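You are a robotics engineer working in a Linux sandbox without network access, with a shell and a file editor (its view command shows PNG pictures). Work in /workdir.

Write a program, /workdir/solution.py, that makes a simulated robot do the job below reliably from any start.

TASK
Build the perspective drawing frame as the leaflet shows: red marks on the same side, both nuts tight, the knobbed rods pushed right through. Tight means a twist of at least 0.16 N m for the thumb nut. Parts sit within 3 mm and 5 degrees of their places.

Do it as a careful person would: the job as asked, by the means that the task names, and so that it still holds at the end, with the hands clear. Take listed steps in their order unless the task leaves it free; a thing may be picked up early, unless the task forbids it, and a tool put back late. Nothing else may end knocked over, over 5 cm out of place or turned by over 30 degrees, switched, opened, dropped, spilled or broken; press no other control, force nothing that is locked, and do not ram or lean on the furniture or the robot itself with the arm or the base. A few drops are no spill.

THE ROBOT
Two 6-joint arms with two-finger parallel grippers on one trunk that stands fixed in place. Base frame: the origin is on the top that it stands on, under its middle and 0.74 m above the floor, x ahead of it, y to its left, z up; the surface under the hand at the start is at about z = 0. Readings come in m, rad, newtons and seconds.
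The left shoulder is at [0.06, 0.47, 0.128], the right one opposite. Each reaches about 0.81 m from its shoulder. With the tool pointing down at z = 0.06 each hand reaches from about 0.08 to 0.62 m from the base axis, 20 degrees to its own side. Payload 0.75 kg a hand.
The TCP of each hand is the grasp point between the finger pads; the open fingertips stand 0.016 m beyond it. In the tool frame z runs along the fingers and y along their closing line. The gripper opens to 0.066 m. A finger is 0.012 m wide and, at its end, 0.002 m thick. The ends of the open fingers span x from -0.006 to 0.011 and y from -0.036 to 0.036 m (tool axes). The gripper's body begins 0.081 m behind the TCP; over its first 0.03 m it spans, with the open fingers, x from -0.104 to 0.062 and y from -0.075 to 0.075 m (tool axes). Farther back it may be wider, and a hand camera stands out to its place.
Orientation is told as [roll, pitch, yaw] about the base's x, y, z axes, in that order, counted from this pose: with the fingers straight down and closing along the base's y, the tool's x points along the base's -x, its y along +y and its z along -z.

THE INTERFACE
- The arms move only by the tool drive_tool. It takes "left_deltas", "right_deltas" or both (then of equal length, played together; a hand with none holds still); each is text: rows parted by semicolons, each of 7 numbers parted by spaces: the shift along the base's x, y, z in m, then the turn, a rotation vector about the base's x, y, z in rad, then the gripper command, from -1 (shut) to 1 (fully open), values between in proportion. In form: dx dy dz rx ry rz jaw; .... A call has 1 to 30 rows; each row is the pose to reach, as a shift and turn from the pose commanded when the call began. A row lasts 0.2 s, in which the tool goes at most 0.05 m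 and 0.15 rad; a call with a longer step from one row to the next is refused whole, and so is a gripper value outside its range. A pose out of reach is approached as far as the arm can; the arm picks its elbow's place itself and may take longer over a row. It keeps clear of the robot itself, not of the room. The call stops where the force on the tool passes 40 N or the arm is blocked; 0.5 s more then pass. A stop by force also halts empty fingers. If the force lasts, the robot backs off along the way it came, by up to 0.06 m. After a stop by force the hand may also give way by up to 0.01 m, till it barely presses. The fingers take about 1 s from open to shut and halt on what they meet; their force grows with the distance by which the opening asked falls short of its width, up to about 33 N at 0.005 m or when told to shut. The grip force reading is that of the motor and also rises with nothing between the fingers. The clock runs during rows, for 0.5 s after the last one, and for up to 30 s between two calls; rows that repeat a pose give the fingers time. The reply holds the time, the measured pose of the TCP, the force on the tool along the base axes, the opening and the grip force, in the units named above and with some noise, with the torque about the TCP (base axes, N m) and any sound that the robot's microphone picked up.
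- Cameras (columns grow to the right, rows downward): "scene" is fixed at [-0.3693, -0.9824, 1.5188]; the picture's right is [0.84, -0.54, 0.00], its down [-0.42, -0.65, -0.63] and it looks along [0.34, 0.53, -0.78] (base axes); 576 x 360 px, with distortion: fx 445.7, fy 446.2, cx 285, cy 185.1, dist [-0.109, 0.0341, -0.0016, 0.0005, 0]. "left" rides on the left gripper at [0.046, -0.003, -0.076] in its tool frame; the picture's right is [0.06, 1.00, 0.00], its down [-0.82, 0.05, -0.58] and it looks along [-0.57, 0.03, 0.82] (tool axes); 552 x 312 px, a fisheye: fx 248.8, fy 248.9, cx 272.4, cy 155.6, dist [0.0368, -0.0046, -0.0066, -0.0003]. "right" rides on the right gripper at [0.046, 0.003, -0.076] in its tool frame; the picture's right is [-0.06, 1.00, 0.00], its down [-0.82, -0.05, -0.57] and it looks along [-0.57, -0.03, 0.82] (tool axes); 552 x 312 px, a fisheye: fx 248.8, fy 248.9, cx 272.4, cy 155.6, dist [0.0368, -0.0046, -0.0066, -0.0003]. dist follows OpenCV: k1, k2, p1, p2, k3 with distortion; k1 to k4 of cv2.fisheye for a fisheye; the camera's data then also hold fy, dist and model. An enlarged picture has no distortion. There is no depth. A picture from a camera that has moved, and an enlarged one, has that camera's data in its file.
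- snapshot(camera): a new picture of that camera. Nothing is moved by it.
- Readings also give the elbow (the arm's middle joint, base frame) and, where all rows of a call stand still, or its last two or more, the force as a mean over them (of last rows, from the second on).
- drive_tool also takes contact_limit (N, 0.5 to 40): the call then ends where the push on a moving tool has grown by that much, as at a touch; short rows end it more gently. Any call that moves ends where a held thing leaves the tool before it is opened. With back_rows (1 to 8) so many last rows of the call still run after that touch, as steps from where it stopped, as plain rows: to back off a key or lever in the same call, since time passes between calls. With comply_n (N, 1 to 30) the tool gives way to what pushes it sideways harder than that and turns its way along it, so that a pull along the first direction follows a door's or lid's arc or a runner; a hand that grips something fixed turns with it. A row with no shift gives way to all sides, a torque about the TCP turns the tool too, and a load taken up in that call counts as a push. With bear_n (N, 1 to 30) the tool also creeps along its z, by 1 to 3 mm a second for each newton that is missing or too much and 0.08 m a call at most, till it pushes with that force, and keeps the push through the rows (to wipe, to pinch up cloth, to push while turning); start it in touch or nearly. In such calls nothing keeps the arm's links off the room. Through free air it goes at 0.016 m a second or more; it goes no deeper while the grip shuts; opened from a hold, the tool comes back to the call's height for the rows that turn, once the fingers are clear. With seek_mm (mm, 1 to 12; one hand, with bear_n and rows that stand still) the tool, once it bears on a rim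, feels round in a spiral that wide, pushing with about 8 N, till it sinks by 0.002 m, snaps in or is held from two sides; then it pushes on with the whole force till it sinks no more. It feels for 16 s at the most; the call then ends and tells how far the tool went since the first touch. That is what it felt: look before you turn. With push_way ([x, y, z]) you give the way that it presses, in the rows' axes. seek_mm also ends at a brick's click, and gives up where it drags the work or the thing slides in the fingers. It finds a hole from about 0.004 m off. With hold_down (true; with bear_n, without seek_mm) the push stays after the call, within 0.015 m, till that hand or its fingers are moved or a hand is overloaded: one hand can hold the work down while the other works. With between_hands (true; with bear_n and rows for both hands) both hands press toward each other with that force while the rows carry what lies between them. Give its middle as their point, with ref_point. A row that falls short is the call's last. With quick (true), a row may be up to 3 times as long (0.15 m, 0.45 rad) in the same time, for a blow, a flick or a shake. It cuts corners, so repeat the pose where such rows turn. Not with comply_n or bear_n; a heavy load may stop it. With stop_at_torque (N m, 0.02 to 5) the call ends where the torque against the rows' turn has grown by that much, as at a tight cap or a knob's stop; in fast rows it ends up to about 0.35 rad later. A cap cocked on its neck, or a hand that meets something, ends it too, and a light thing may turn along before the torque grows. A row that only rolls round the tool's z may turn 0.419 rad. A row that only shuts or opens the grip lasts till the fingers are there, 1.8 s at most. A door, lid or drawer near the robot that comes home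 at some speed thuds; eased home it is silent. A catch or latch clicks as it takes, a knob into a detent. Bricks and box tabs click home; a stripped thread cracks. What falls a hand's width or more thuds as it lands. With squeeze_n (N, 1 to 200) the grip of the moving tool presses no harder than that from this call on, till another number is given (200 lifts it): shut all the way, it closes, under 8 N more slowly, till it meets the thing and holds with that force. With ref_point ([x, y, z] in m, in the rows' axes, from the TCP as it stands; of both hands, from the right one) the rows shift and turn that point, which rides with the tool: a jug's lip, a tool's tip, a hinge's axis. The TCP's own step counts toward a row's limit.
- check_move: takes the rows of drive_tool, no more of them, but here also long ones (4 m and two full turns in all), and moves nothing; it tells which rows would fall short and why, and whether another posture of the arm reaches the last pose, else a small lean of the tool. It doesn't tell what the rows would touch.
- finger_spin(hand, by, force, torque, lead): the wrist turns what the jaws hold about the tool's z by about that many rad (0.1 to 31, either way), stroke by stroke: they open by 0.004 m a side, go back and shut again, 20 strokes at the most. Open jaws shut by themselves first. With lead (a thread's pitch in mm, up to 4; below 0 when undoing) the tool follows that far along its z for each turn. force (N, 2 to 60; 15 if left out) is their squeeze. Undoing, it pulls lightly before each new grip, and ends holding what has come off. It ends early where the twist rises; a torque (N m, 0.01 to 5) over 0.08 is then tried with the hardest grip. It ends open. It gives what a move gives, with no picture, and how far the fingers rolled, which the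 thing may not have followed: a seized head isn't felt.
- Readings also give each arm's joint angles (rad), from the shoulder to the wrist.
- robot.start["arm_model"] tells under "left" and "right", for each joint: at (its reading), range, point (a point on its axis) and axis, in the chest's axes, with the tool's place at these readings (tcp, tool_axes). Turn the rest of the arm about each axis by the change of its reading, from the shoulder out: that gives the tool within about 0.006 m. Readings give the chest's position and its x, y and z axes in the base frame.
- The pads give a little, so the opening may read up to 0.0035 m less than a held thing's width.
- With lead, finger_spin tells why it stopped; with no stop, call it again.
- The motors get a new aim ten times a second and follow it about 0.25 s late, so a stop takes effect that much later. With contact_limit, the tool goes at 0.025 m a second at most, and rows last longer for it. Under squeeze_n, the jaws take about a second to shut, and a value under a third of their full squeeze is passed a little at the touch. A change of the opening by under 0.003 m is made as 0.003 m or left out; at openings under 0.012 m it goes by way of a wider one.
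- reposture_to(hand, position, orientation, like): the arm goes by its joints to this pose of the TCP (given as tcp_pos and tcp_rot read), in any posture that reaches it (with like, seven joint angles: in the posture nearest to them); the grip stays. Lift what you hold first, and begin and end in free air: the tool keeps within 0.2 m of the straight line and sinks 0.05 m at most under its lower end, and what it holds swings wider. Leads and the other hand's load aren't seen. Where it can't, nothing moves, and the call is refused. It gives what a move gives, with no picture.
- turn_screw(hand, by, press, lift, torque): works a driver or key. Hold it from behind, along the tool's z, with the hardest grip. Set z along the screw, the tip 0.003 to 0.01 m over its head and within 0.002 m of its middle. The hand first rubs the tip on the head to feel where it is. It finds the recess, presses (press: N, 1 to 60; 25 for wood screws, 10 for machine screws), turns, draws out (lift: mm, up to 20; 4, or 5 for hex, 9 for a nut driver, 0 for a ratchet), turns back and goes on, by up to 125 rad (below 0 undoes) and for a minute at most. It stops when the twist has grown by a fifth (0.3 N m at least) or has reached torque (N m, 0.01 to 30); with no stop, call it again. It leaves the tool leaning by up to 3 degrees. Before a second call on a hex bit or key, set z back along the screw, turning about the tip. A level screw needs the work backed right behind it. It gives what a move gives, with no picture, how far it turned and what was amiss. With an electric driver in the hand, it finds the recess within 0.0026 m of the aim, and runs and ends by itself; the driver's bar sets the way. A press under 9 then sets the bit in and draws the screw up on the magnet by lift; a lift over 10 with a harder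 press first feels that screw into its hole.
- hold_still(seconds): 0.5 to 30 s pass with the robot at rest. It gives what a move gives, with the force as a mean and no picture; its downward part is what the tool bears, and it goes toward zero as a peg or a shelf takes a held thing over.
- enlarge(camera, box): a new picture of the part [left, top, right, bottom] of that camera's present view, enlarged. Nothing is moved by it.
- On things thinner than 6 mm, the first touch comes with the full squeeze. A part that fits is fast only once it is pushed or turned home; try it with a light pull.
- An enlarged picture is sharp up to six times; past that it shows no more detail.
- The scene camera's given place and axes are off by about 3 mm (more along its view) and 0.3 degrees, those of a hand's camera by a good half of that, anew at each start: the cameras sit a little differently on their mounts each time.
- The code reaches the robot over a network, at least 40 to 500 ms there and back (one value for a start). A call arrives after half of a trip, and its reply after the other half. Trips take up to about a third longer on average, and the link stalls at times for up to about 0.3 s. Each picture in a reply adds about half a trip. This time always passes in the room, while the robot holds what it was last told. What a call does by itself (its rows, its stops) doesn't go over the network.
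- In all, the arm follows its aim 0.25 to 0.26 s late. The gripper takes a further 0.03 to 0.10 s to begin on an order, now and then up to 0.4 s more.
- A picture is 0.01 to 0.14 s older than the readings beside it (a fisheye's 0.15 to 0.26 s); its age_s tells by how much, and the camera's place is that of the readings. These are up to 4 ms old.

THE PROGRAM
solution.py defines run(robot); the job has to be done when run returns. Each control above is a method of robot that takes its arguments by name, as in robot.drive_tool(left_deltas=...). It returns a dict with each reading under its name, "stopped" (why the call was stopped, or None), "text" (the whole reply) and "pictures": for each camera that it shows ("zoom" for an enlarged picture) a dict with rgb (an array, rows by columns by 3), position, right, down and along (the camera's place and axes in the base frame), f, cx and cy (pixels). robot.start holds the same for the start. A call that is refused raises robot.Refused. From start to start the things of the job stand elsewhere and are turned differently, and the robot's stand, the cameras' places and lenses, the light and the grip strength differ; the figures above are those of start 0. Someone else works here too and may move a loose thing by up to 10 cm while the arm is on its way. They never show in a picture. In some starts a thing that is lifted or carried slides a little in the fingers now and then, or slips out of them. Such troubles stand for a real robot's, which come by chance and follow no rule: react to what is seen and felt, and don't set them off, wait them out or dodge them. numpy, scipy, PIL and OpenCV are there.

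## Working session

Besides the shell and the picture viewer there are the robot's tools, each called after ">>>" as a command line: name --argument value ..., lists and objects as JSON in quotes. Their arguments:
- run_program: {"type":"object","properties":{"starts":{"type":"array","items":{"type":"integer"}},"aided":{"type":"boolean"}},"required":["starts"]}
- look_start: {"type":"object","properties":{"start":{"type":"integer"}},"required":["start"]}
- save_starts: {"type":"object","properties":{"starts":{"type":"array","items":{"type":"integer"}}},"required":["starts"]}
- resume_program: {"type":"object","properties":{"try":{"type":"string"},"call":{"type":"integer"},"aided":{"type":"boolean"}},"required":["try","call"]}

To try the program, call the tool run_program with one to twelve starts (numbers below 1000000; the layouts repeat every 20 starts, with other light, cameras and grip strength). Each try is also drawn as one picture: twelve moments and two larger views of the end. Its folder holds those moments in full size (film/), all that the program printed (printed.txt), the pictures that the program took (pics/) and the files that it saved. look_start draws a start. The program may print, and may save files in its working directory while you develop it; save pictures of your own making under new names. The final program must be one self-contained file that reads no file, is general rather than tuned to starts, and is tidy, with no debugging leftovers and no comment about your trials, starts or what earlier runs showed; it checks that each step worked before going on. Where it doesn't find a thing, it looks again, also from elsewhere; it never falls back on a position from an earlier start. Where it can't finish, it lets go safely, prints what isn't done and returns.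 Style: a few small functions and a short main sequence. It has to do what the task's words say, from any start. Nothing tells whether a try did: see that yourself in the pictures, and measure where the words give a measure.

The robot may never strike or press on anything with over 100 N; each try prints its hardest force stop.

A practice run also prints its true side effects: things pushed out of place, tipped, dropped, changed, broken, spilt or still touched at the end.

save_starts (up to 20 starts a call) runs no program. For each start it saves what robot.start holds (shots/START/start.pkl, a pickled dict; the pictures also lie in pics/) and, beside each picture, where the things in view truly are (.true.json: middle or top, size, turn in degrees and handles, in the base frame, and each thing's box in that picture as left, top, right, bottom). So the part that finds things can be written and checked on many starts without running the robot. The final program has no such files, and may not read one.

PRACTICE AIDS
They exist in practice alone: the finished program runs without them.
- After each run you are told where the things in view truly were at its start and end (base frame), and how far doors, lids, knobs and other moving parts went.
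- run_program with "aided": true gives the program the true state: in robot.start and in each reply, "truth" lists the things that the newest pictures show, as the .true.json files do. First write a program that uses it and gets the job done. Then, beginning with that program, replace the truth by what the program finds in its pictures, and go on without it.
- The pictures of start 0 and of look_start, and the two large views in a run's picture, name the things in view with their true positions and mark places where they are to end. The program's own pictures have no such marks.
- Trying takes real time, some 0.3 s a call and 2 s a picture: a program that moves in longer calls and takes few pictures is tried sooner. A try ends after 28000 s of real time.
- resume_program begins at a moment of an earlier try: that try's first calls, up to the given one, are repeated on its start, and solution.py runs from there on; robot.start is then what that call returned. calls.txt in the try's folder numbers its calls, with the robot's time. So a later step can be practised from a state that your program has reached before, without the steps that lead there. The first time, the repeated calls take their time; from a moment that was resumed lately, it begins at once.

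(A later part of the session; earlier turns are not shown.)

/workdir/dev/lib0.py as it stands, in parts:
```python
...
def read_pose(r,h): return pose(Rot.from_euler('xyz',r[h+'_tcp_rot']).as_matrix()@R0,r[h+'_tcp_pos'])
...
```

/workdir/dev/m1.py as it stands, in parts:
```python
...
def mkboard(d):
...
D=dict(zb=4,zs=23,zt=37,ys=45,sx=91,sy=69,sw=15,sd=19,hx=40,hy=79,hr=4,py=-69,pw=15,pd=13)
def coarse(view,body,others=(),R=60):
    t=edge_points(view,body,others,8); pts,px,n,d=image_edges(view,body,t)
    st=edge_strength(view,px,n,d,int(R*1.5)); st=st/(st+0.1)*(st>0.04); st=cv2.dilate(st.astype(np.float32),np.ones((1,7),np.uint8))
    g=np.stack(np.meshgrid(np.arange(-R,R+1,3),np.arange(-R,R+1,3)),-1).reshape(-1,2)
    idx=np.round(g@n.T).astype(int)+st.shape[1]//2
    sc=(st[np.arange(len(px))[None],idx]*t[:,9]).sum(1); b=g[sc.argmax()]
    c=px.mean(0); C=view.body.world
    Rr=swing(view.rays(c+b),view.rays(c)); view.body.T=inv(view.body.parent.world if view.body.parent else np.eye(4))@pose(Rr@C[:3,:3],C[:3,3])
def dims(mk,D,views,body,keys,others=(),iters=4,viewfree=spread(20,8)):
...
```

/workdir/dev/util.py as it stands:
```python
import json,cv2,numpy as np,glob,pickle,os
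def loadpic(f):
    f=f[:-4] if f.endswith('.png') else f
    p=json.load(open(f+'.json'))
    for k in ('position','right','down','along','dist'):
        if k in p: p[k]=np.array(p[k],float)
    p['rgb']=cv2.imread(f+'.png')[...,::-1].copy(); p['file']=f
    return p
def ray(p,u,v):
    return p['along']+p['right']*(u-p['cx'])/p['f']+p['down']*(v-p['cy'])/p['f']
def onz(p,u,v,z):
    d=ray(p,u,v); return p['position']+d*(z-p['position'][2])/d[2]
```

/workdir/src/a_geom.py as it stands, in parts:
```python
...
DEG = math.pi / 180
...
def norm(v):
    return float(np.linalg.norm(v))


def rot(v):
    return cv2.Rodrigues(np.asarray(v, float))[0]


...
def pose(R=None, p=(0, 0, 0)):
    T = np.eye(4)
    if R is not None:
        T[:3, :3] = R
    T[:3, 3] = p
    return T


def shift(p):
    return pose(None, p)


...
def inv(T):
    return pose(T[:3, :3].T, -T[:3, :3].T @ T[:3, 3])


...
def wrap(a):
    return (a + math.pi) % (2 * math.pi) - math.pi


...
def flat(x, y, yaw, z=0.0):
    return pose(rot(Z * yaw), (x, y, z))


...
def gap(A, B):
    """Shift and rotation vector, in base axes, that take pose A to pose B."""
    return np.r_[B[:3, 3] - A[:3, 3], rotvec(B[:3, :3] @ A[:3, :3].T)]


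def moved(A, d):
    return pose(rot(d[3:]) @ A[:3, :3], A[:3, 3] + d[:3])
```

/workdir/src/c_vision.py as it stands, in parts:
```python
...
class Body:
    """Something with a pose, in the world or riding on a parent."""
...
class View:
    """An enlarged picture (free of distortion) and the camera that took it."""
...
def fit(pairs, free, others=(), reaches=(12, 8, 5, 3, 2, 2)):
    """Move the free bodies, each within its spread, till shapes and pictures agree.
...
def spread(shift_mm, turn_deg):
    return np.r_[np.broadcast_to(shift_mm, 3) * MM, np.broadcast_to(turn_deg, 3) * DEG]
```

View /workdir/v/a.png

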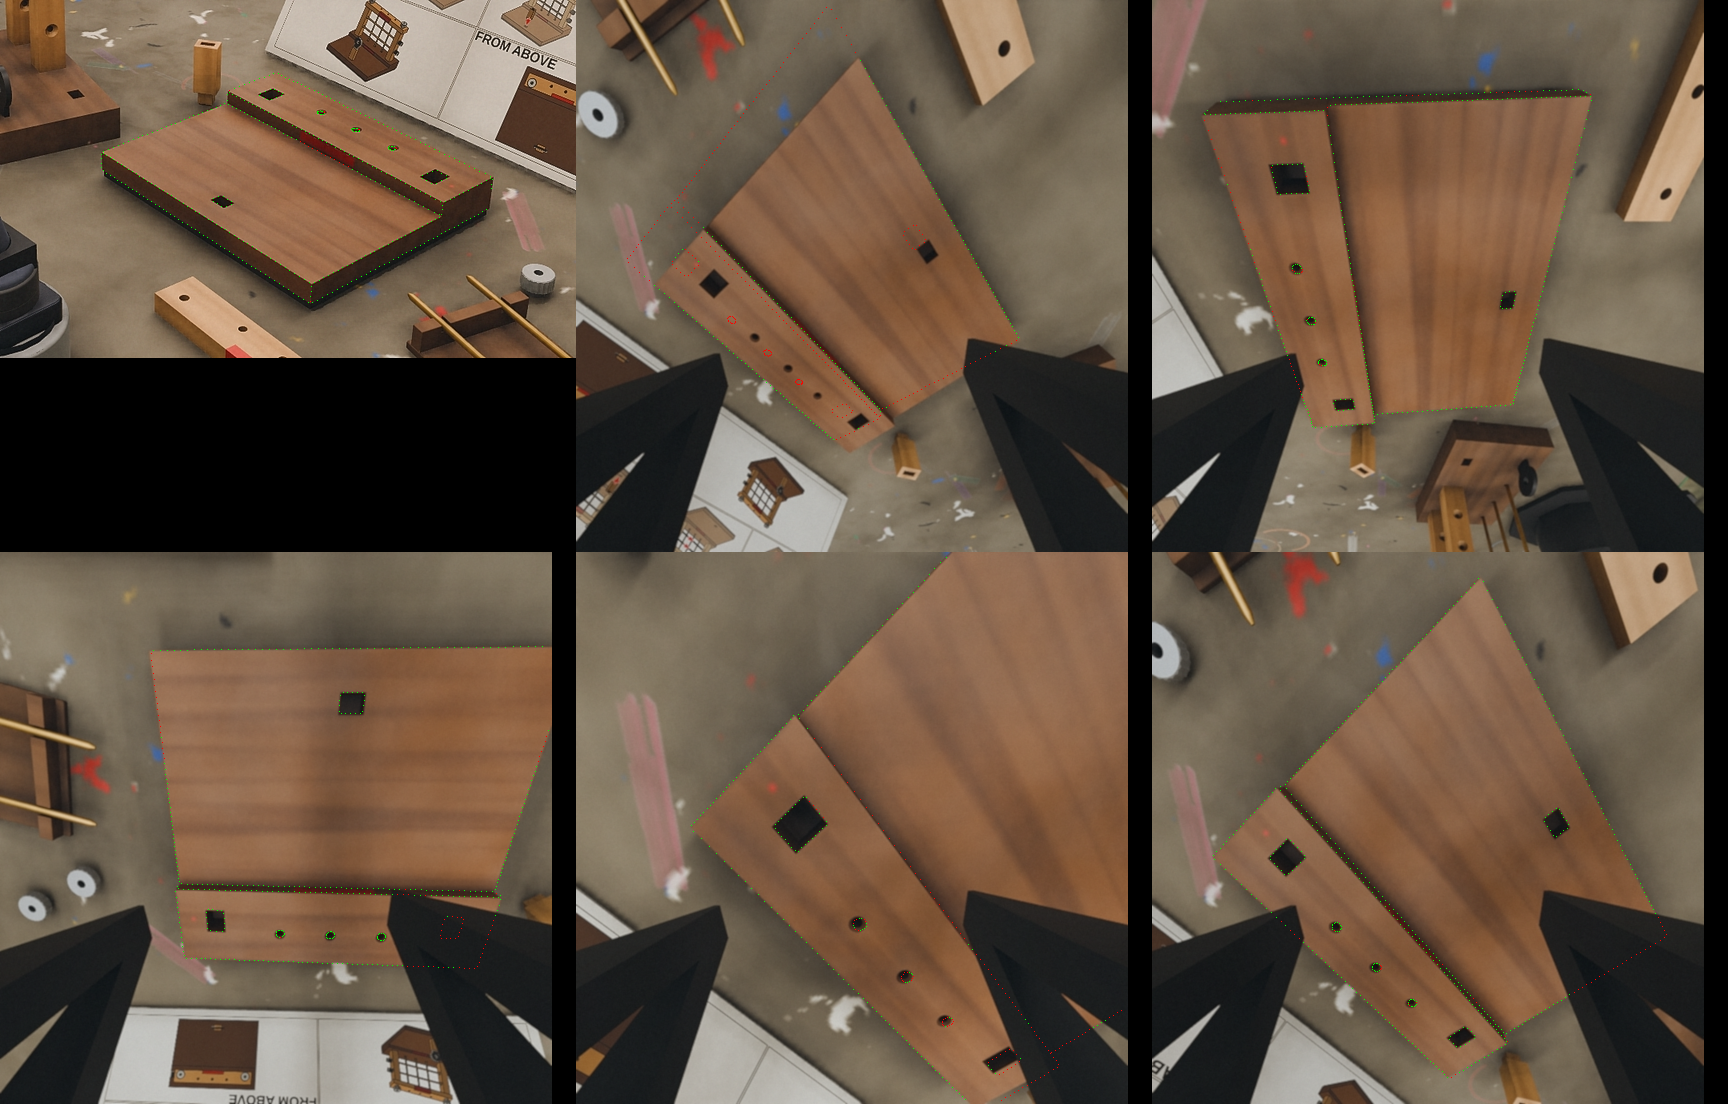

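```bash
cd /workdir; cat > dev/m2.py <<'E'
from m1 import *
import lib0
D.update(zb=7,zs=24,ys=40,sy=65,sw=14.5,sd=18.5,hy=74.6,hr=3.2,py=-75,pw=14.5,pd=10.5)
board=Body('board',mkboard(D),flat(.309,.025,-92*DEG))
files=['runs/002_start1/pics/010_zoom.png']+sorted(glob.glob('runs/004_start1/pics/*zoom.png'))[:18]
views=[View(loadpic(f)) for f in files]
T0=[v.body.T.copy() for v in views]
for v in views:
    coarse(v,board); fit([(v,board)],{v.body:spread(10,8)},(),(16,12,8,5,3,2,2))
    fit([(v,board)],{v.body:spread(20,8)},(),(8,5,3,2,2))
dims(mkboard,D,views[:7],board,[k for k in D if k!='zt'],iters=6)
log=pickle.load(open('runs/004_start1/log.pkl','rb'))
z=[(i,l) for i,l in enumerate(log) if l[0]=='enlarge']
for k,(v,T) in enumerate(zip(views,T0)):
    sh=fit([(v,board)],{v.body:spread(20,8)},(),(5,3,2,2))
    if k==0: print(gap(T,v.body.T)/spread(1,1)); continue
    i=z[k-1][0]; r=log[i-2][2]; H=lib0.read_pose(r,'right'); Ht=v.body.T@inv(T)@H
    print(i,'%.2f'%sh[0][0],'read',H[:3,3]*1e3,'true',Ht[:3,3]*1e3,'err',gap(H,Ht)/spread(1,1),r['right_joint angles'])
E
python3 dev/m2.py
```

```text
{'zb': (8.24, 0.2), 'zs': (24.98, 0.14), 'ys': (39.69, 0.07), 'sx': (91.0, 0.09), 'sy': (64.88, 0.11), 'sw': (14.04, 0.15), 'sd': (18.0, 0.17), 'hx': (39.78, 0.18), 'hy': (74.88, 0.17), 'hr': (3.49, 0.11), 'py': (-74.72, 0.14), 'pw': (14.42, 0.35), 'pd': (10.38, 0.27)}
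[ 0.23  0.62  1.01 -0.11  0.11  0.21]
4 0.97 read [262.2 -36.1 263.1] true [267.31 -46.99 265.21] err [  5.11 -10.89   2.11  -1.56   2.58   0.53] [1.145, 0.354, 0.0, 0.972, -0.024, 1.676, 0.243]
7 0.94 read [309.4 -64.9 219.8] true [312.71 -75.83 221.04] err [  3.31 -10.93   1.24  -1.02   2.3    0.71] [0.942, 0.244, 0.0, 1.306, 0.188, 1.37, -0.642]
10 0.89 read [283.6  -2.8 230.1] true [288.34 -11.66 233.82] err [ 4.74 -8.86  3.72 -1.55  2.49  0.71] [1.138, 0.771, 0.0, 0.36, -0.037, 2.037, 1.108]
13 0.84 read [366.3 -40.3 126.5] true [368.91 -49.77 130.6 ] err [ 2.61 -9.47  4.1  -1.06  2.72  0.31] [0.941, 0.653, 0.0, 0.932, 0.026, 1.566, 0.047]
16 0.49 read [297.  -17.  193.1] true [302.76  -1.75 196.79] err [ 5.76 15.25  3.69 -1.49  2.71  0.46] [1.091, 0.614, 0.0, 0.775, -0.003, 1.78, 0.182]
22 0.48 read [297.7 -15.8 202.6] true [303.98   5.57 206.34] err [ 6.28 21.37  3.74 -1.5   2.74  0.49] [1.089, 0.613, 0.0, 0.747, -0.003, 1.792, 0.182]
28 0.49 read [298.2 -15.2 202.3] true [304.42   6.11 205.84] err [ 6.22 21.31  3.54 -1.5   2.74  0.48] [1.089, 0.613, 0.0, 0.747, -0.003, 1.789, 0.182]
34 0.50 read [298.4 -14.9 205.7] true [304.56   0.66 209.71] err [ 6.16 15.56  4.01 -1.52  2.71  0.53] [1.089, 0.614, 0.0, 0.733, -0.003, 1.798, 0.185]
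40 0.51 read [298.1 -14.6 200.5] true [303.96   1.08 204.16] err [ 5.86 15.68  3.66 -1.48  2.7   0.49] [1.091, 0.616, 0.0, 0.747, -0.003, 1.787, 0.187]
46 0.51 read [297.1 -16.3 201.2] true [303.12  -0.87 204.97] err [ 6.02 15.43  3.77 -1.51  2.74  0.49] [1.091, 0.614, 0.0, 0.749, -0.003, 1.796, 0.187]
52 0.51 read [298.  -14.9 201.2] true [303.82   0.47 205.02] err [ 5.82 15.37  3.82 -1.51  2.72  0.5 ] [1.091, 0.614, 0.0, 0.749, -0.003, 1.787, 0.187]
62 0.51 read [296.2 -13.5 197.3] true [302.08   2.04 200.98] err [ 5.88 15.54  3.68 -1.46  2.72  0.49] [1.087, 0.585, 0.0, 0.813, 0.014, 1.728, 0.187]
66 0.51 read [297.6 -19.2 206.4] true [303.44  -3.17 210.12] err [ 5.84 16.03  3.72 -1.51  2.74  0.48] [1.087, 0.593, 0.0, 0.764, -0.005, 1.787, 0.187]
70 0.50 read [294.9 -16.9 205.8] true [301.09  -1.2  209.82] err [ 6.19 15.7   4.02 -1.47  2.73  0.57] [1.082, 0.618, 0.0, 0.726, 0.026, 1.819, 0.185]
74 0.51 read [299.8 -15.7 200.1] true [305.62  -0.01 203.9 ] err [ 5.82 15.69  3.8  -1.48  2.73  0.5 ] [1.087, 0.623, 0.0, 0.737, -0.003, 1.798, 0.187]
78 0.52 read [299.7 -15.6 198. ] true [305.6   -2.37 201.82] err [ 5.9  13.23  3.82 -1.5   2.76  0.49] [1.087, 0.621, 0.0, 0.747, -0.003, 1.791, 0.154]
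82 0.51 read [299.5 -15.5 198. ] true [305.35  -2.21 201.67] err [ 5.85 13.29  3.67 -1.5   2.74  0.49] [1.087, 0.621, 0.0, 0.747, -0.003, 1.789, 0.18]
86 0.42 read [ 358.8 -196.8   84.7] true [ 365.31 -204.53   88.04] err [ 6.51 -7.73  3.34 -0.67  4.67  1.68] [0.74, 0.243, 0.0, 1.74, 0.0, 1.157, 0.044]
```

```bash
cd /workdir; cat > src/b_kin.py <<'E'


# ---------------------------------------------------------------- the arms' geometry

DOWN = np.diag([-1.0, 1.0, -1.0])
SIDE = {"left": -1, "right": 1}
UPPER_ARM, ELBOW_BEND, FOREARM, HAND_LENGTH = 0.30594, 0.19740, 0.300, 0.1997
JOINT_LOW = np.array([-3.054, -1.815, 0.035, -3.054, -1.833, -3.054])
JOINT_HIGH = np.array([3.054, 1.222, 3.107, 3.054, 2.199, 3.054])
LENS = np.array([0.046, 0.0, -0.076])


def shoulder(side):
    return np.array([0.06, -0.47 * SIDE[side], 0.128])


def arm_frames(side, q):
    """Tool pose, and a point and the axis of each joint, for six joint angles."""
    s = SIDE[side]
    R1 = rot(Z * s * q[0])
    elbow = shoulder(side) + R1 @ rot(Y * (q[1] + ELBOW_BEND)) @ Z * UPPER_ARM
    R3 = R1 @ rot(Y * (q[1] + q[2]))
    wrist = elbow + R3[:, 2] * FOREARM
    R4 = R3 @ rot(Z * s * q[3])
    R6 = R4 @ rot(Y * q[4]) @ rot(Z * s * q[5])
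    points = np.array([shoulder(side), shoulder(side), elbow, wrist, wrist, wrist])
    axes = np.array([Z * s, R1[:, 1], R1[:, 1], R3[:, 2] * s, R4[:, 1], R6[:, 2] * s])
    return pose(R6, wrist + R6[:, 2] * HAND_LENGTH), points, axes


def jacobian(side, q):
    T, points, axes = arm_frames(side, q)
    return np.vstack([np.cross(axes, T[:3, 3] - points).T, axes.T])


def joint_angles(side, T):
    """Both wrist postures for tool poses (..., 4, 4), as (..., 2, 6); NaN out of reach."""
    s = SIDE[side]
    w = T[..., :3, 3] - T[..., :3, 2] * HAND_LENGTH - shoulder(side)
    heading, far = np.arctan2(w[..., 1], w[..., 0]), np.linalg.norm(w, axis=-1)
    with np.errstate(invalid="ignore"):
        lift = np.arccos((UPPER_ARM ** 2 + far ** 2 - FOREARM ** 2) / (2 * UPPER_ARM * far))
        fold = np.arccos((far ** 2 - UPPER_ARM ** 2 - FOREARM ** 2) / (2 * UPPER_ARM * FOREARM))
    upper = np.arccos(w[..., 2] / far) - lift
    ch, sh, cf, sf = np.cos(heading), np.sin(heading), np.cos(upper + fold), np.sin(upper + fold)
    back = np.stack([ch * cf, sh * cf, -sf, -sh, ch, 0 * ch, ch * sf, sh * sf, cf], -1)
    M = back.reshape(*ch.shape, 3, 3) @ T[..., :3, :3]
    roll, spin = np.arctan2(M[..., 1, 2], M[..., 0, 2]), np.arctan2(M[..., 2, 1], -M[..., 2, 0])
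    pitch = np.arccos(np.clip(M[..., 2, 2], -1, 1))
    arm = [s * heading, upper - ELBOW_BEND, fold + ELBOW_BEND]
    return np.stack([np.stack(arm + [s * roll, pitch, s * spin], -1),
                     np.stack(arm + [wrap(s * roll + math.pi), -pitch, wrap(s * spin + math.pi)], -1)], -2)


def read_pose(reply, side):
    return pose(Rotation.from_euler("xyz", reply[side + "_tcp_rot"]).as_matrix() @ DOWN, reply[side + "_tcp_pos"])


def read_joints(reply, side):
    return np.delete(np.array(reply[side + "_joint angles"], float), 2)
E
cat > dev/j1.py <<'E'
import pickle,sys
exec(open('src/a_geom.py').read()+open('src/b_kin.py').read())
np.set_printoptions(precision=1,suppress=True,linewidth=200)
log=pickle.load(open(sys.argv[1]+'/log.pkl','rb'))
h=sys.argv[2]
C=read_pose(log[0][2],h); qp=None
for i,(n,kw,r) in enumerate(log):
    if n=='drive_tool' and h+'_deltas' in kw:
        d=np.array(kw[h+'_deltas'].split(';')[-1].split(),float)
        C=moved(C,d[:6]); qc=joint_angles(h,C)[0]; M=read_pose(r,h); q=joint_angles(h,M)[0]
        tau=jacobian(h,q).T@np.r_[r[h+'_force'],r[h+'_torque']]
        if qp is not None: print(i,'dcmd',(qc-qp)*1e3,'q-qc',(q-qc)*1e3,'tau',np.round(tau,2)*10,'mm',gap(C,M)[:3]*1e3)
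        qp=qc
print((q-read_joints(r,h))*1e3)
E
python3 dev/j1.py runs/004_start1 right
```

```text
5 dcmd [-205.4 -140.7  361.   211.3 -330.4 -888.4] q-qc [ -5.3  29.8 -25.6  15.5  28.2  -0.3] tau [ -3.   -5.7 -23.8   0.6 -15.9   0.3] mm [ 0.8  2.2 -6. ]
8 dcmd [ 192.6  532.7 -927.6 -204.7  670.  1760.3] q-qc [ -2.2  22.7 -41.9  -6.6  25.3  -8.4] tau [ 2.   6.7 13.6  0.9 15.9 -0.5] mm [ 2.2 -0.6 -0.4]
11 dcmd [ -192.3   -97.4   527.4    39.   -447.8 -1067.9] q-qc [-6.   1.7  3.2 19.2  1.  -2.9] tau [  4.   -8.4 -13.9   1.6  -8.7   0.6] mm [-1.  -0.3 -1.8]
14 dcmd [ 150.4  -54.1 -169.4  -28.5  218.7  140.1] q-qc [-7.2 18.5 14.8 16.2 -3.2 -6.5] tau [ 1.3 13.5  9.9  1.1  1.8 -0.5] mm [  0.4  -0.3 -13.8]
17 dcmd [-1.7  2.7 -4.8 -0.   2.  -1.8] q-qc [-4.9 12.7  7.8 16.1 -1.6 -4.2] tau [ 2.2 11.9 14.5  1.1  8.2 -0.5] mm [-0.5  0.5 -8.8]
18 dcmd [-1.7  2.8 -4.8 -0.   2.  -1.8] q-qc [-4.6 13.   5.2 18.3  1.4 -3.4] tau [-3.6 10.  11.2 -1.   6.  -0.1] mm [-1.1  0.6 -8.2]
19 dcmd [-1.7  2.8 -4.9 -0.   2.  -1.8] q-qc [-2.6  7.6  6.8 17.2 -0.7 -1.6] tau [ 1.1 13.1 18.3  0.6 11.7 -0.1] mm [-1.9  0.8 -5.9]
20 dcmd [-1.7  2.8 -4.9 -0.   2.1 -1.8] q-qc [-0.7  6.2  3.8 17.   2.8  0.3] tau [-0.3 13.9 20.8  0.1 13.9  0.3] mm [-2.9  0.9 -4.3]
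23 dcmd [ 1.7 -2.8  4.9  0.  -2.1  1.8] q-qc [-2.6  7.4  0.7 16.2  0.7 -1.7] tau [ 1.6  1.5 -3.   0.8 -3.9 -0. ] mm [-1.5  1.2 -4. ]
24 dcmd [ 1.7 -2.8  4.9  0.  -2.   1.8] q-qc [-5.1 11.1 -5.8 18.2  3.1 -3.8] tau [  2.4  -6.9 -10.6   1.1  -6.9  -0. ] mm [-0.4  1.4 -4. ]
25 dcmd [ 1.7 -2.8  4.8  0.  -2.   1.8] q-qc [-6.9 14.  -9.2 18.2  3.6 -5.7] tau [  2.3  -7.7 -17.6   1.2 -14.2  -0.4] mm [ 0.7  1.5 -4.5]
26 dcmd [ 1.7 -2.7  4.8  0.  -2.   1.8] q-qc [ -7.7  16.8 -13.7  16.2   5.6  -7. ] tau [  2.6  -6.2 -16.    1.2 -13.4  -0.8] mm [ 1.6  1.5 -4.6]
29 dcmd [ 0.9  5.3 -9.3 -0.   4.   0.8] q-qc [-8.9 11.  -2.6 17.1 -0.9 -5.9] tau [  2.2  -5.8 -15.9   0.9 -13.7  -0.8] mm [ 1.7  0.7 -4.9]
30 dcmd [ 0.9  5.4 -9.5 -0.   4.1  0.8] q-qc [-10.3   6.2   4.8  17.    1.6  -7.3] tau [ 2.9 13.1 21.2  0.8 14.9 -0.7] mm [ 1.5 -1.3 -4.6]
31 dcmd [ 0.9  5.5 -9.6 -0.   4.2  0.8] q-qc [-10.9  -1.   17.1  16.7  -5.5  -7.9] tau [-6.2  5.7 14.4 -2.3 12.4 -0.6] mm [ 1.5 -2.2 -4.5]
32 dcmd [ 0.9  5.6 -9.8 -0.   4.3  0.8] q-qc [-11.5  -2.1   7.7  16.8  -0.1  -6.3] tau [-0.8 14.8 26.8  0.  20.4 -0.9] mm [ 1.8 -2.2 -1.2]
35 dcmd [-0.9 -5.6  9.8  0.  -4.3 -0.8] q-qc [-10.1   2.    0.1  16.4   1.4  -5.1] tau [-4.3 -6.8 -2.  -1.2  2.3 -0.4] mm [ 1.7 -1.  -1.1]
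36 dcmd [-0.9 -5.5  9.6  0.  -4.2 -0.8] q-qc [-9.1  7.9 -9.9 16.3  5.5 -4.2] tau [ 0.5 -3.3 -1.5  0.4  0.6 -0.3] mm [ 1.7  0.1 -1.2]
37 dcmd [-0.9 -5.4  9.5  0.  -4.1 -0.8] q-qc [ -8.3  15.1 -15.9  16.7   6.4  -3.4] tau [  1.1 -12.1 -16.4   1.  -10.4  -0.1] mm [ 1.8  1.4 -3.1]
38 dcmd [-0.9 -5.3  9.3  0.  -4.  -0.8] q-qc [ -6.7  20.  -13.3  15.6   4.1  -3.1] tau [ -0.9  -7.9 -19.5   0.1 -16.5  -0.2] mm [ 1.5  2.1 -6.4]
41 dcmd [ 0.   1.3 -5.7 -0.   4.4 -0.1] q-qc [-7.  18.  -6.6 16.   1.4 -3.2] tau [-0.8  2.2 -1.9  0.2 -3.8 -0. ] mm [ 1.3  1.6 -7.3]
42 dcmd [ 0.   1.3 -5.8 -0.   4.4 -0.1] q-qc [-6.6 15.6 -0.1 15.6  0.4 -1.9] tau [-0.2  2.9  1.5 -0.1 -0.5  0. ] mm [ 0.8  0.9 -8. ]
43 dcmd [ 0.   1.4 -5.8 -0.   4.5 -0.1] q-qc [-6.6 14.4  5.2 15.7 -3.6 -1.8] tau [ 0.   9.9  4.4  0.3 -1.5 -0.2] mm [ 0.8  0.9 -8.9]
44 dcmd [ 0.   1.4 -5.9 -0.   4.5 -0.1] q-qc [-6.7 12.  12.  16.1 -6.2 -1.7] tau [-0.7  3.3  2.1 -0.1 -0.1 -0. ] mm [ 0.5  0.4 -9.7]
47 dcmd [ 0.  -1.4  5.9  0.  -4.5  0.1] q-qc [-7.  14.1  3.4 16.4  2.4 -2. ] tau [-3.1 10.2 11.6 -1.2  6.1 -0.2] mm [ 0.4 -0.  -8.2]
48 dcmd [ 0.  -1.4  5.8  0.  -4.5  0.1] q-qc [-6.8 16.  -4.2 16.   6.1 -2.1] tau [ 1.7  6.6  3.7  1.   0.3 -0.5] mm [ 0.6  0.4 -7. ]
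49 dcmd [ 0.  -1.3  5.8  0.  -4.4  0.1] q-qc [-7.1 16.5 -7.8 16.7  1.9 -2.2] tau [ -2.6  -8.1 -18.5  -1.2 -14.9  -0.3] mm [ 1.2  1.6 -6.2]
50 dcmd [ 0.  -1.3  5.7  0.  -4.4  0.1] q-qc [ -7.2  18.8 -13.5  16.6   5.4  -2.4] tau [ -0.5 -13.2 -22.5   0.1 -16.3   0.1] mm [ 1.4  1.8 -5.7]
53 dcmd [-13.8  22.7 -39.7  -0.   16.8 -14.2] q-qc [-2.2 -4.7 11.7 17.3 -3.3  3.1] tau [ 2.1 16.3 27.   1.2 19.6  0. ] mm [-2.6 -0.  -1. ]
54 dcmd [ 13.8 -22.7  39.7   0.  -16.8  14.2] q-qc [-12.5  21.  -12.6  17.3   6.1  -7.5] tau [  0.   -6.4 -19.6  -0.3 -17.2  -0.8] mm [ 3.6  0.5 -7.1]
55 dcmd [  7.   45.2 -79.6  -0.2  34.5   6.3] q-qc [-10.8  -1.1   6.   15.8   0.7  -5.6] tau [-0.5  6.1 19.6 -0.2 18.4 -1. ] mm [ 1.8 -2.  -1.2]
56 dcmd [ -7.  -45.2  79.6   0.2 -34.5  -6.3] q-qc [ -3.4  27.9 -14.5  16.    4.5   1.3] tau [  0.9 -13.  -26.1   0.5 -20.5   0.4] mm [  0.2   3.5 -10.1]
57 dcmd [  0.   11.6 -47.7  -0.2  36.1  -0.8] q-qc [-3.4 11.7  5.5 16.2  0.7  1.9] tau [-0.3 15.6 17.1 -0.1  9.   0.2] mm [-1.2  0.8 -7.6]
58 dcmd [  0.  -11.6  47.7   0.2 -36.1   0.8] q-qc [ -3.3  26.4 -18.2  15.8   8.8   1.3] tau [  1.6 -11.3 -23.7   0.3 -19.    0.1] mm [ 0.   3.1 -8.2]
59 dcmd [ -3.6 -20.6  35.8   9.5 -33.   -1.2] q-qc [  0.2  34.2 -26.3  11.8  17.6   1.5] tau [ -1.   -5.4 -22.6  -0.7 -21.1   0.8] mm [-0.9  3.6 -9.8]
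60 dcmd [ -3.6 -19.7  34.1   9.5 -32.2  -1.6] q-qc [ -2.1  28.7 -17.   14.7  10.    1.1] tau [ -0.4  -6.8 -24.3  -0.3 -21.3   0.9] mm [-0.4  3.2 -9.6]
63 dcmd [  3.6  19.7 -34.1  -9.5  32.2   1.6] q-qc [-6.6  7.6  2.4 17.1  5.4 -2.3] tau [-1.5  7.2 15.5 -0.2 11.9 -0. ] mm [-0.4 -0.7 -4.6]
64 dcmd [  3.6  20.6 -35.8  -9.5  33.    1.2] q-qc [-10.2  -2.    5.2  16.1   4.6  -2.5] tau [ 0.3  7.8 21.2  0.2 18.2 -0.4] mm [ 1.  -2.5 -0.5]
67 dcmd [ -6.9  11.1 -19.6  18.2  17.6  -3.2] q-qc [-3.2  1.4  0.5  9.4  7.8  0.4] tau [ 2.5 14.4 25.1  0.6 18.7 -0.1] mm [-0.9 -1.2 -0.8]
68 dcmd [ -6.9  11.5 -20.1  18.2  17.9  -2.7] q-qc [-1.  -2.8  9.   9.7 -2.   2.9] tau [-1.2 11.7 22.8 -1.1 17.9  0.3] mm [-1.7 -0.2 -1.1]
71 dcmd [  6.9 -11.5  20.1 -18.2 -17.9   2.7] q-qc [ -7.5  14.  -14.5  15.3   8.1   1.5] tau [ 0.6 -0.5 -6.3  0.5 -6.6  0.2] mm [ 1.4  0.9 -2.9]
72 dcmd [  6.9 -11.1  19.6 -18.2 -17.6   3.2] q-qc [-10.8  27.  -24.2  16.   15.   -3.2] tau [ -4.6  -8.6 -20.   -1.4 -16.4   0.5] mm [ 3.2  1.  -6.8]
75 dcmd [ -0.   -0.5   0.8   0.1  -0.7 -20. ] q-qc [-10.7  27.6 -17.5  16.   10.2   1.9] tau [  1.1 -13.  -24.2   0.3 -18.5   0.9] mm [ 3.2  1.1 -9. ]
76 dcmd [ -0.   -0.5   0.8   0.1  -0.7 -20. ] q-qc [-10.3  26.6 -16.2  15.5   9.1   4.2] tau [ -0.8  -4.5 -13.6   0.  -12.5   0.3] mm [ 3.1  1.1 -8.9]
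79 dcmd [ 0.   0.5 -0.8 -0.1  0.7 20. ] q-qc [-10.   24.6 -13.4  15.5   7.   -6.5] tau [ -0.9  -3.9 -13.   -0.5 -12.1  -0.5] mm [ 2.9  1.1 -8.7]
80 dcmd [ 0.   0.5 -0.8 -0.1  0.7 20. ] q-qc [-10.1  24.5 -12.6  15.9   6.   -9.4] tau [ -3.9  -5.7 -21.5  -1.5 -19.8  -0.5] mm [ 2.9  1.2 -8.9]
84 dcmd [-351.6 -364.4  987.1    6.1 -639.8 -135.4] q-qc [-5.2 11.2 -6.8 14.1 13.5 -8.9] tau [  0.8  -1.2 -19.2   0.2 -12.4   0.4] mm [-1.  -0.4 -2.7]
87 dcmd [ 180.7 -474.2  250.5   -7.8  248.2 1153.9] q-qc [ 3.2 -2.6 -8.4 -9.8  4.3  5. ] tau [ -1.1  -0.2 -13.6  -1.3  -9.   -0.4] mm [1.5 0.3 3.2]
90 dcmd [  356.6   202.6  -193.9    16.6    -2.8 -1424.6] q-qc [-13.4  -8.3   2.6  17.6  14.3  -9.1] tau [-3.5 -0.3 13.8 -1.6  9.   0.8] mm [-0.1 -4.   2.1]
93 dcmd [-527.1 -284.5  -64.5  -14.1  334.9  261.9] q-qc [ -8.1   8.   -4.4  16.9  14.  -15.2] tau [ 3.   6.8  8.4  2.  -0.1 -0.5] mm [-1.5  0.3 -0.8]Traceback (most recent call last):
  File "/workdir/dev/j1.py", line 14, in <module>
    print((q-read_joints(r,h))*1e3)
             ~~~~~~~~~~~^^^^^
  File "<string>", line 144, in read_joints
KeyError: 'right_joint angles'
```

```bash
cd /workdir; cat > dev/log.py <<'E'

import pickle, time
class Log:
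    def __init__(s,robot):
        s.robot=robot; s.log=[]; s.start=s.last=robot.start; s.Refused=robot.Refused; s.add('start',{},robot.start)
    def add(s,name,kw,r):
        d={k:v for k,v in r.items() if k!='pictures'}
        d['pictures']={c:{k:v for k,v in p.items() if k!='rgb'} for c,p in r.get('pictures',{}).items()}
        s.log.append((name,kw,d))
        if 'left_tcp_pos' in r: s.last=r
    def __getattr__(s,name):
        f=getattr(s.robot,name)
        def g(**kw):
            r=f(**kw); s.add(name,kw,r); return r
        return g
    def save(s): pickle.dump(s.log,open('log.pkl','wb'))
def text(rows): return "; ".join(" ".join(f"{v:.5f}" for v in r) for r in rows)
def tool(p,yaw=0,tilt=0): return pose(rot(Z*yaw)@rot(-Y*tilt)@DOWN,p)
np.set_printoptions(precision=1,suppress=True,linewidth=200)
E
cat src/a_geom.py src/b_kin.py dev/log.py > solution.py; cat >> solution.py <<'E'
def run(robot):
    L=Log(robot); h='left'
    C=[read_pose(L.last,h)]
    def play(Ts,tag=None,**kw):
        r=L.drive_tool(**{h+'_deltas':text([[*gap(C[0],T),1] for T in Ts])},**kw); C[0]=Ts[-1]
        if tag: rep(tag,r)
    def rep(tag,r):
        M=read_pose(r,h); print(f'{tag:12s}','q-qc',(joint_angles(h,M)[0]-joint_angles(h,C[0])[0])*1e3,'mm',gap(C[0],M)[:3]*1e3,'F',r[h+'_force'],r['time'])
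    def line(T,step=0.03):
        d=gap(C[0],T); n=int(max(norm(d[:3])/step,norm(d[3:])/0.1))+1
        return [moved(C[0],d*(i+1)/n) for i in range(n)]
    fk=lambda q: arm_frames(h,q)[0]
    rng=np.random.default_rng(0)
    t0=time.time()
    try:
        for G in (tool([0.33,0.12,0.2],-0.9),tool([0.38,-0.05,0.2],-1.0,0.7)):
            q=joint_angles(h,G)[0]; print('q',q*1e3)
            play(line(G),'arrive')
            for s in (0.5,1,2,5): rep('hold%g'%s,L.hold_still(seconds=s))
            dirs=[rng.choice([-1,1],6)*0.04 for i in range(3)]; dirs+=[-d for d in dirs]
            for d in dirs:
                play([fk(q+d)]); play([fk(q+d/2),G],'plain')
            for d in dirs[:2]:
                play([fk(q+d)]); play([fk(q+d/2),G]+[G]*10,'plain+hold')
            A=np.array([8,18,18,8,8,8])*1e-3
            for d in dirs:
                play([fk(q+d)]); play([fk(q+A*(1-i/12)*(-1)**i) for i in range(12)]+[G],'dith1')
            for d in dirs:
                play([fk(q+d)]); play([fk(q+A*(1-(i//2)/8)*(-1)**(i//2)) for i in range(16)]+[G],'dith2')
            for d in dirs:
                play([fk(q+d)]); P=fk(joint_angles(h,shift(Z*0.015)@G)[0]+np.array([.015,0,0,.015,0,.015])); play([P,P]+[moved(P,gap(P,G)*k/5) for k in range(1,6)],'samedir')
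            for k in range(8): play([shift(-Z*0.001)@C[0]],'down1')
        print('real',time.time()-t0,len(L.log))
    finally:
        L.save()
E
```

```text
(no output)
```

>>> run_program --starts '[1]'

```text
start 1: the program crashed; ended at 58 s after 33 calls; force stops 0; side effects: none; picture: runs/005_start1/film.png
truly, at the start (base frame, m): weighted base board middle [0.309, 0.025, 0.019], turned -92.0 degrees; drilled upright middle [0.291, 0.362, 0.09], turned -106.0 degrees; drilled upright middle [0.273, 0.299, 0.09], turned -106.0 degrees; plain grid rod middle [0.222, 0.384, 0.085], turned -106.0 degrees; plain grid rod middle [0.21, 0.341, 0.085], turned -106.0 degrees; plain grid rod middle [0.198, 0.297, 0.085], turned -106.0 degrees; sight post middle [0.371, 0.189, 0.031], turned 121.0 degrees; peep sight middle [0.187, 0.25, 0.043], turned -106.0 degrees; knobbed grid rod middle [0.221, -0.251, 0.02], turned 164.0 degrees; knobbed grid rod middle [0.269, -0.264, 0.02], turned 164.0 degrees; head rail middle [0.132, -0.128, 0.008], turned -95.0 degrees; thumb nut middle [0.346, -0.181, 0.009], turned 34.0 degrees; thumb nut middle [0.368, -0.232, 0.009], turned -156.0 degrees; notched rest middle [0.246, -0.254, 0.012], turned -106.0 degrees; drilled stand middle [0.238, 0.304, 0.015], turned -106.0 degrees; leaflet middle [0.583, 0.017, 0.133], turned -90.0 degrees
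truly, at the end (base frame, m): weighted base board middle [0.309, 0.025, 0.019], turned -92.0 degrees; drilled upright middle [0.291, 0.362, 0.09], turned -106.0 degrees; drilled upright middle [0.273, 0.299, 0.09], turned -106.0 degrees; plain grid rod middle [0.222, 0.384, 0.085], turned -106.0 degrees; plain grid rod middle [0.21, 0.341, 0.085], turned -106.0 degrees; plain grid rod middle [0.198, 0.297, 0.085], turned -106.0 degrees; sight post middle [0.371, 0.189, 0.031], turned 121.0 degrees; peep sight middle [0.187, 0.25, 0.043], turned -106.0 degrees; knobbed grid rod middle [0.221, -0.251, 0.02], turned 164.0 degrees; knobbed grid rod middle [0.269, -0.264, 0.02], turned 164.0 degrees; head rail middle [0.132, -0.128, 0.008], turned -95.0 degrees; thumb nut middle [0.346, -0.181, 0.009], turned 34.0 degrees; thumb nut middle [0.368, -0.232, 0.009], turned -156.0 degrees; notched rest middle [0.246, -0.254, 0.012], turned -106.0 degrees; leaflet middle [0.583, 0.017, 0.133], turned -90.0 degrees; drilled stand middle [0.238, 0.304, 0.015], turned -106.0 degrees
0. ] F [-3.8, 3.3, -2.1] 3.8
hold1        q-qc [-10.7  -1.    1.6  16.1   6.3  -2.6] mm [0.2 2.2 0. ] F [-2.0, 3.3, -1.0] 5.5
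hold2        q-qc [-10.1  -0.6   0.6  16.1   5.8  -2. ] mm [0.2 1.8 0.1] F [-2.5, 3.5, -0.5] 8.3
hold5        q-qc [-9.4 -0.6  0.6 16.   3.8 -3.3] mm [0.2 1.3 0.1] F [-1.6, 2.7, -1.6] 14.0
plain        q-qc [ -3.6  16.2  11.2  12.1  -1.5 -11.6] mm [ -1.2   0.2 -10.5] F [0.9, -0.1, -1.8] 16.2
plain        q-qc [ -7.   -5.4 -10.   11.8   6.2   5.1] mm [0.8 0.2 5.4] F [-0.1, -0.5, 1.9] 18.6
plain        q-qc [-3.8 16.3 10.3 14.5  4.2  2.3] mm [ -2.1   0.7 -10.2] F [1.4, -0.9, -1.4] 20.6
plain        q-qc [-10.9  -3.7  -8.8  16.9   6.2   4.2] mm [1.3 0.7 4.3] F [0.2, -1.1, 1.3] 22.9
plain        q-qc [ -3.1  22.9   1.2  12.1   8.  -12. ] mm [ -1.   -0.4 -10.4] F [0.5, -1.0, -2.2] 25.0
plain        q-qc [ -8.5  -4.7  -8.7  10.    4.4 -12.4] mm [1.7 0.7 4.7] F [0.2, -0.5, 0.8] 27.1
plain+hold   q-qc [ -4.1  18.6   4.7  13.9   2.7 -16.1] mm [-0.9 -0.4 -9.6] F [0.8, -0.2, -2.3] 31.2
plain+hold   q-qc [-9.5 -2.1 -8.8 13.9  5.7  3.6] mm [1.4 0.5 3.6] F [0.7, 0.1, 1.3] 35.2
dith1        q-qc [-4.  10.8  3.8 12.1  1.3 -4.9] mm [-0.7 -0.2 -5.9] F [0.4, -0.8, -1.5] 39.6
dith1        q-qc [-6.8 -2.5  1.  12.   5.3 -1.7] mm [-0.4  1.5  0.8] F [-0.9, 2.6, -0.5] 43.9
dith1        q-qc [-7.7 11.3  1.7 14.1  1.9 -8.6] mm [ 0.5  0.3 -5.5] F [1.3, -1.8, -0.3] 48.3
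dith1        q-qc [-7.7  2.1 -2.  16.   0.8 -4.6] mm [ 0.4 -0.2 -0.3] F [0.7, 0.7, 0.4] 52.8
dith1        q-qc [-4.9 11.1  0.8 16.2  6.  -4.7] mm [-1.2 -0.2 -5.1] F [-1.0, 1.0, -0.4] 57.1
Traceback (most recent call last):
  File "solution.py", line 190, in run
    play([fk(q+d)]); play([fk(q+A*(1-i/12)*(-1)**i) for i in range(12)]+[G],'dith1')
                     ~~~~^^^^^^^^^^^^^^^^^^^^^^^^^^^^^^^^^^^^^^^^^^^^^^^^^^^^^^^^^^^
  File "solution.py", line 168, in play
    r=L.drive_tool(**{h+'_deltas':text([[*gap(C[0],T),1] for T in Ts])},**kw); C[0]=Ts[-1]
  File "solution.py", line 158, in g
    r=f(**kw); s.add(name,kw,r); return r
Refused: row 1 steps farther than a row can; nothing moved
```

```bash
cd /workdir; head -60 runs/005*/printed.txt | cut -c1-200
```

```text
q [ 913.7  285.4 1282.9   -0.  1573.2   13.7]
arrive       q-qc [-10.1  -2.5   4.1  14.1   7.2   2. ] mm [-0.2  2.9 -0.1] F [-2.0, 5.0, -2.3] 2.5
hold0.5      q-qc [-10.4  -2.2   3.4  16.1   5.7  -2.3] mm [-0.1  2.4  0. ] F [-3.8, 3.3, -2.1] 3.8
hold1        q-qc [-10.7  -1.    1.6  16.1   6.3  -2.6] mm [0.2 2.2 0. ] F [-2.0, 3.3, -1.0] 5.5
hold2        q-qc [-10.1  -0.6   0.6  16.1   5.8  -2. ] mm [0.2 1.8 0.1] F [-2.5, 3.5, -0.5] 8.3
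hold5        q-qc [-9.4 -0.6  0.6 16.   3.8 -3.3] mm [0.2 1.3 0.1] F [-1.6, 2.7, -1.6] 14.0
plain        q-qc [ -3.6  16.2  11.2  12.1  -1.5 -11.6] mm [ -1.2   0.2 -10.5] F [0.9, -0.1, -1.8] 16.2
plain        q-qc [ -7.   -5.4 -10.   11.8   6.2   5.1] mm [0.8 0.2 5.4] F [-0.1, -0.5, 1.9] 18.6
plain        q-qc [-3.8 16.3 10.3 14.5  4.2  2.3] mm [ -2.1   0.7 -10.2] F [1.4, -0.9, -1.4] 20.6
plain        q-qc [-10.9  -3.7  -8.8  16.9   6.2   4.2] mm [1.3 0.7 4.3] F [0.2, -1.1, 1.3] 22.9
plain        q-qc [ -3.1  22.9   1.2  12.1   8.  -12. ] mm [ -1.   -0.4 -10.4] F [0.5, -1.0, -2.2] 25.0
plain        q-qc [ -8.5  -4.7  -8.7  10.    4.4 -12.4] mm [1.7 0.7 4.7] F [0.2, -0.5, 0.8] 27.1
plain+hold   q-qc [ -4.1  18.6   4.7  13.9   2.7 -16.1] mm [-0.9 -0.4 -9.6] F [0.8, -0.2, -2.3] 31.2
plain+hold   q-qc [-9.5 -2.1 -8.8 13.9  5.7  3.6] mm [1.4 0.5 3.6] F [0.7, 0.1, 1.3] 35.2
dith1        q-qc [-4.  10.8  3.8 12.1  1.3 -4.9] mm [-0.7 -0.2 -5.9] F [0.4, -0.8, -1.5] 39.6
dith1        q-qc [-6.8 -2.5  1.  12.   5.3 -1.7] mm [-0.4  1.5  0.8] F [-0.9, 2.6, -0.5] 43.9
dith1        q-qc [-7.7 11.3  1.7 14.1  1.9 -8.6] mm [ 0.5  0.3 -5.5] F [1.3, -1.8, -0.3] 48.3
dith1        q-qc [-7.7  2.1 -2.  16.   0.8 -4.6] mm [ 0.4 -0.2 -0.3] F [0.7, 0.7, 0.4] 52.8
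dith1        q-qc [-4.9 11.1  0.8 16.2  6.  -4.7] mm [-1.2 -0.2 -5.1] F [-1.0, 1.0, -0.4] 57.1
Traceback (most recent call last):
  File "solution.py", line 190, in run
    play([fk(q+d)]); play([fk(q+A*(1-i/12)*(-1)**i) for i in range(12)]+[G],'dith1')
                     ~~~~^^^^^^^^^^^^^^^^^^^^^^^^^^^^^^^^^^^^^^^^^^^^^^^^^^^^^^^^^^^
  File "solution.py", line 168, in play
    r=L.drive_tool(**{h+'_deltas':text([[*gap(C[0],T),1] for T in Ts])},**kw); C[0]=Ts[-1]
  File "solution.py", line 158, in g
    r=f(**kw); s.add(name,kw,r); return r
Refused: row 1 steps farther than a row can; nothing moved
```

```bash
cd /workdir; cat src/a_geom.py src/b_kin.py dev/log.py > solution.py; cat >> solution.py <<'E'
def run(robot):
    L=Log(robot); h='left'
    C=[read_pose(L.last,h)]
    def play(Ts,tag=None,**kw):
        r=L.drive_tool(**{h+'_deltas':text([[*gap(C[0],T),1] for T in Ts])},**kw); C[0]=Ts[-1]
        if tag: rep(tag,r)
    def rep(tag,r):
        M=read_pose(r,h); print(f'{tag:9s}','q-qc',(joint_angles(h,M)[0]-joint_angles(h,C[0])[0])*1e3,'mm',gap(C[0],M)[:3]*1e3,'F',r[h+'_force'])
    def line(T,step=0.03):
        d=gap(C[0],T); n=int(max(norm(d[:3])/step,norm(d[3:])/0.1))+1
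        return [moved(C[0],d*(i+1)/n) for i in range(n)]
    fk=lambda q: arm_frames(h,q)[0]
    rng=np.random.default_rng(0)
    t0=time.time()
    try:
        for G in (tool([0.33,0.12,0.2],-0.9),tool([0.38,-0.05,0.2],-1.0,0.7)):
            q=joint_angles(h,G)[0]; print('q',q*1e3)
            play(line(G),'arrive')
            dirs=[rng.choice([-1,1],6)*0.035 for i in range(2)]; dirs+=[-d for d in dirs]
            A=np.array([10,24,22,10,10,14])*1e-3
            for d in dirs:
                play(line(fk(q+d))); play([fk(q+A*(1-(i//2)/12)*(-1)**(i//2)) for i in range(24)]+[G],'dith2')
            for d in dirs:
                play(line(fk(q+d))); play([fk(q+A*(1-(i//3)/9)*(-1)**(i//3)) for i in range(27)]+[G],'dith3')
            for d in dirs:
                play(line(fk(q+d))); P=fk(joint_angles(h,shift(Z*0.02)@G)[0]+np.array([.015,0,0,.015,0,.025])); print((joint_angles(h,P)[0]-q)*1e3); play(line(P)+[P]+[moved(P,gap(P,G)*k/5) for k in range(1,6)],'samedir')
            for k in range(6): play([shift(-Z*0.001)@C[0]],'down1')
            for sg in (1,-1):
                s=np.array([1,1,1,1,1,1])*sg
                for d in dirs:
                    play(line(fk(q+d))); P=fk(q-s*np.array([15,35,35,15,15,25])*1e-3); play(line(P)+[P]+[moved(P,gap(P,G)*k) for k in (0.4,0.7,0.85,0.95,1)],'same%d'%sg)
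                qq=q.copy()
                for k in range(4): qq+=s*0.002; play([fk(qq)],'step2')
        print('real',time.time()-t0,len(L.log))
    finally:
        L.save()
E
```

```text
(no output)
```

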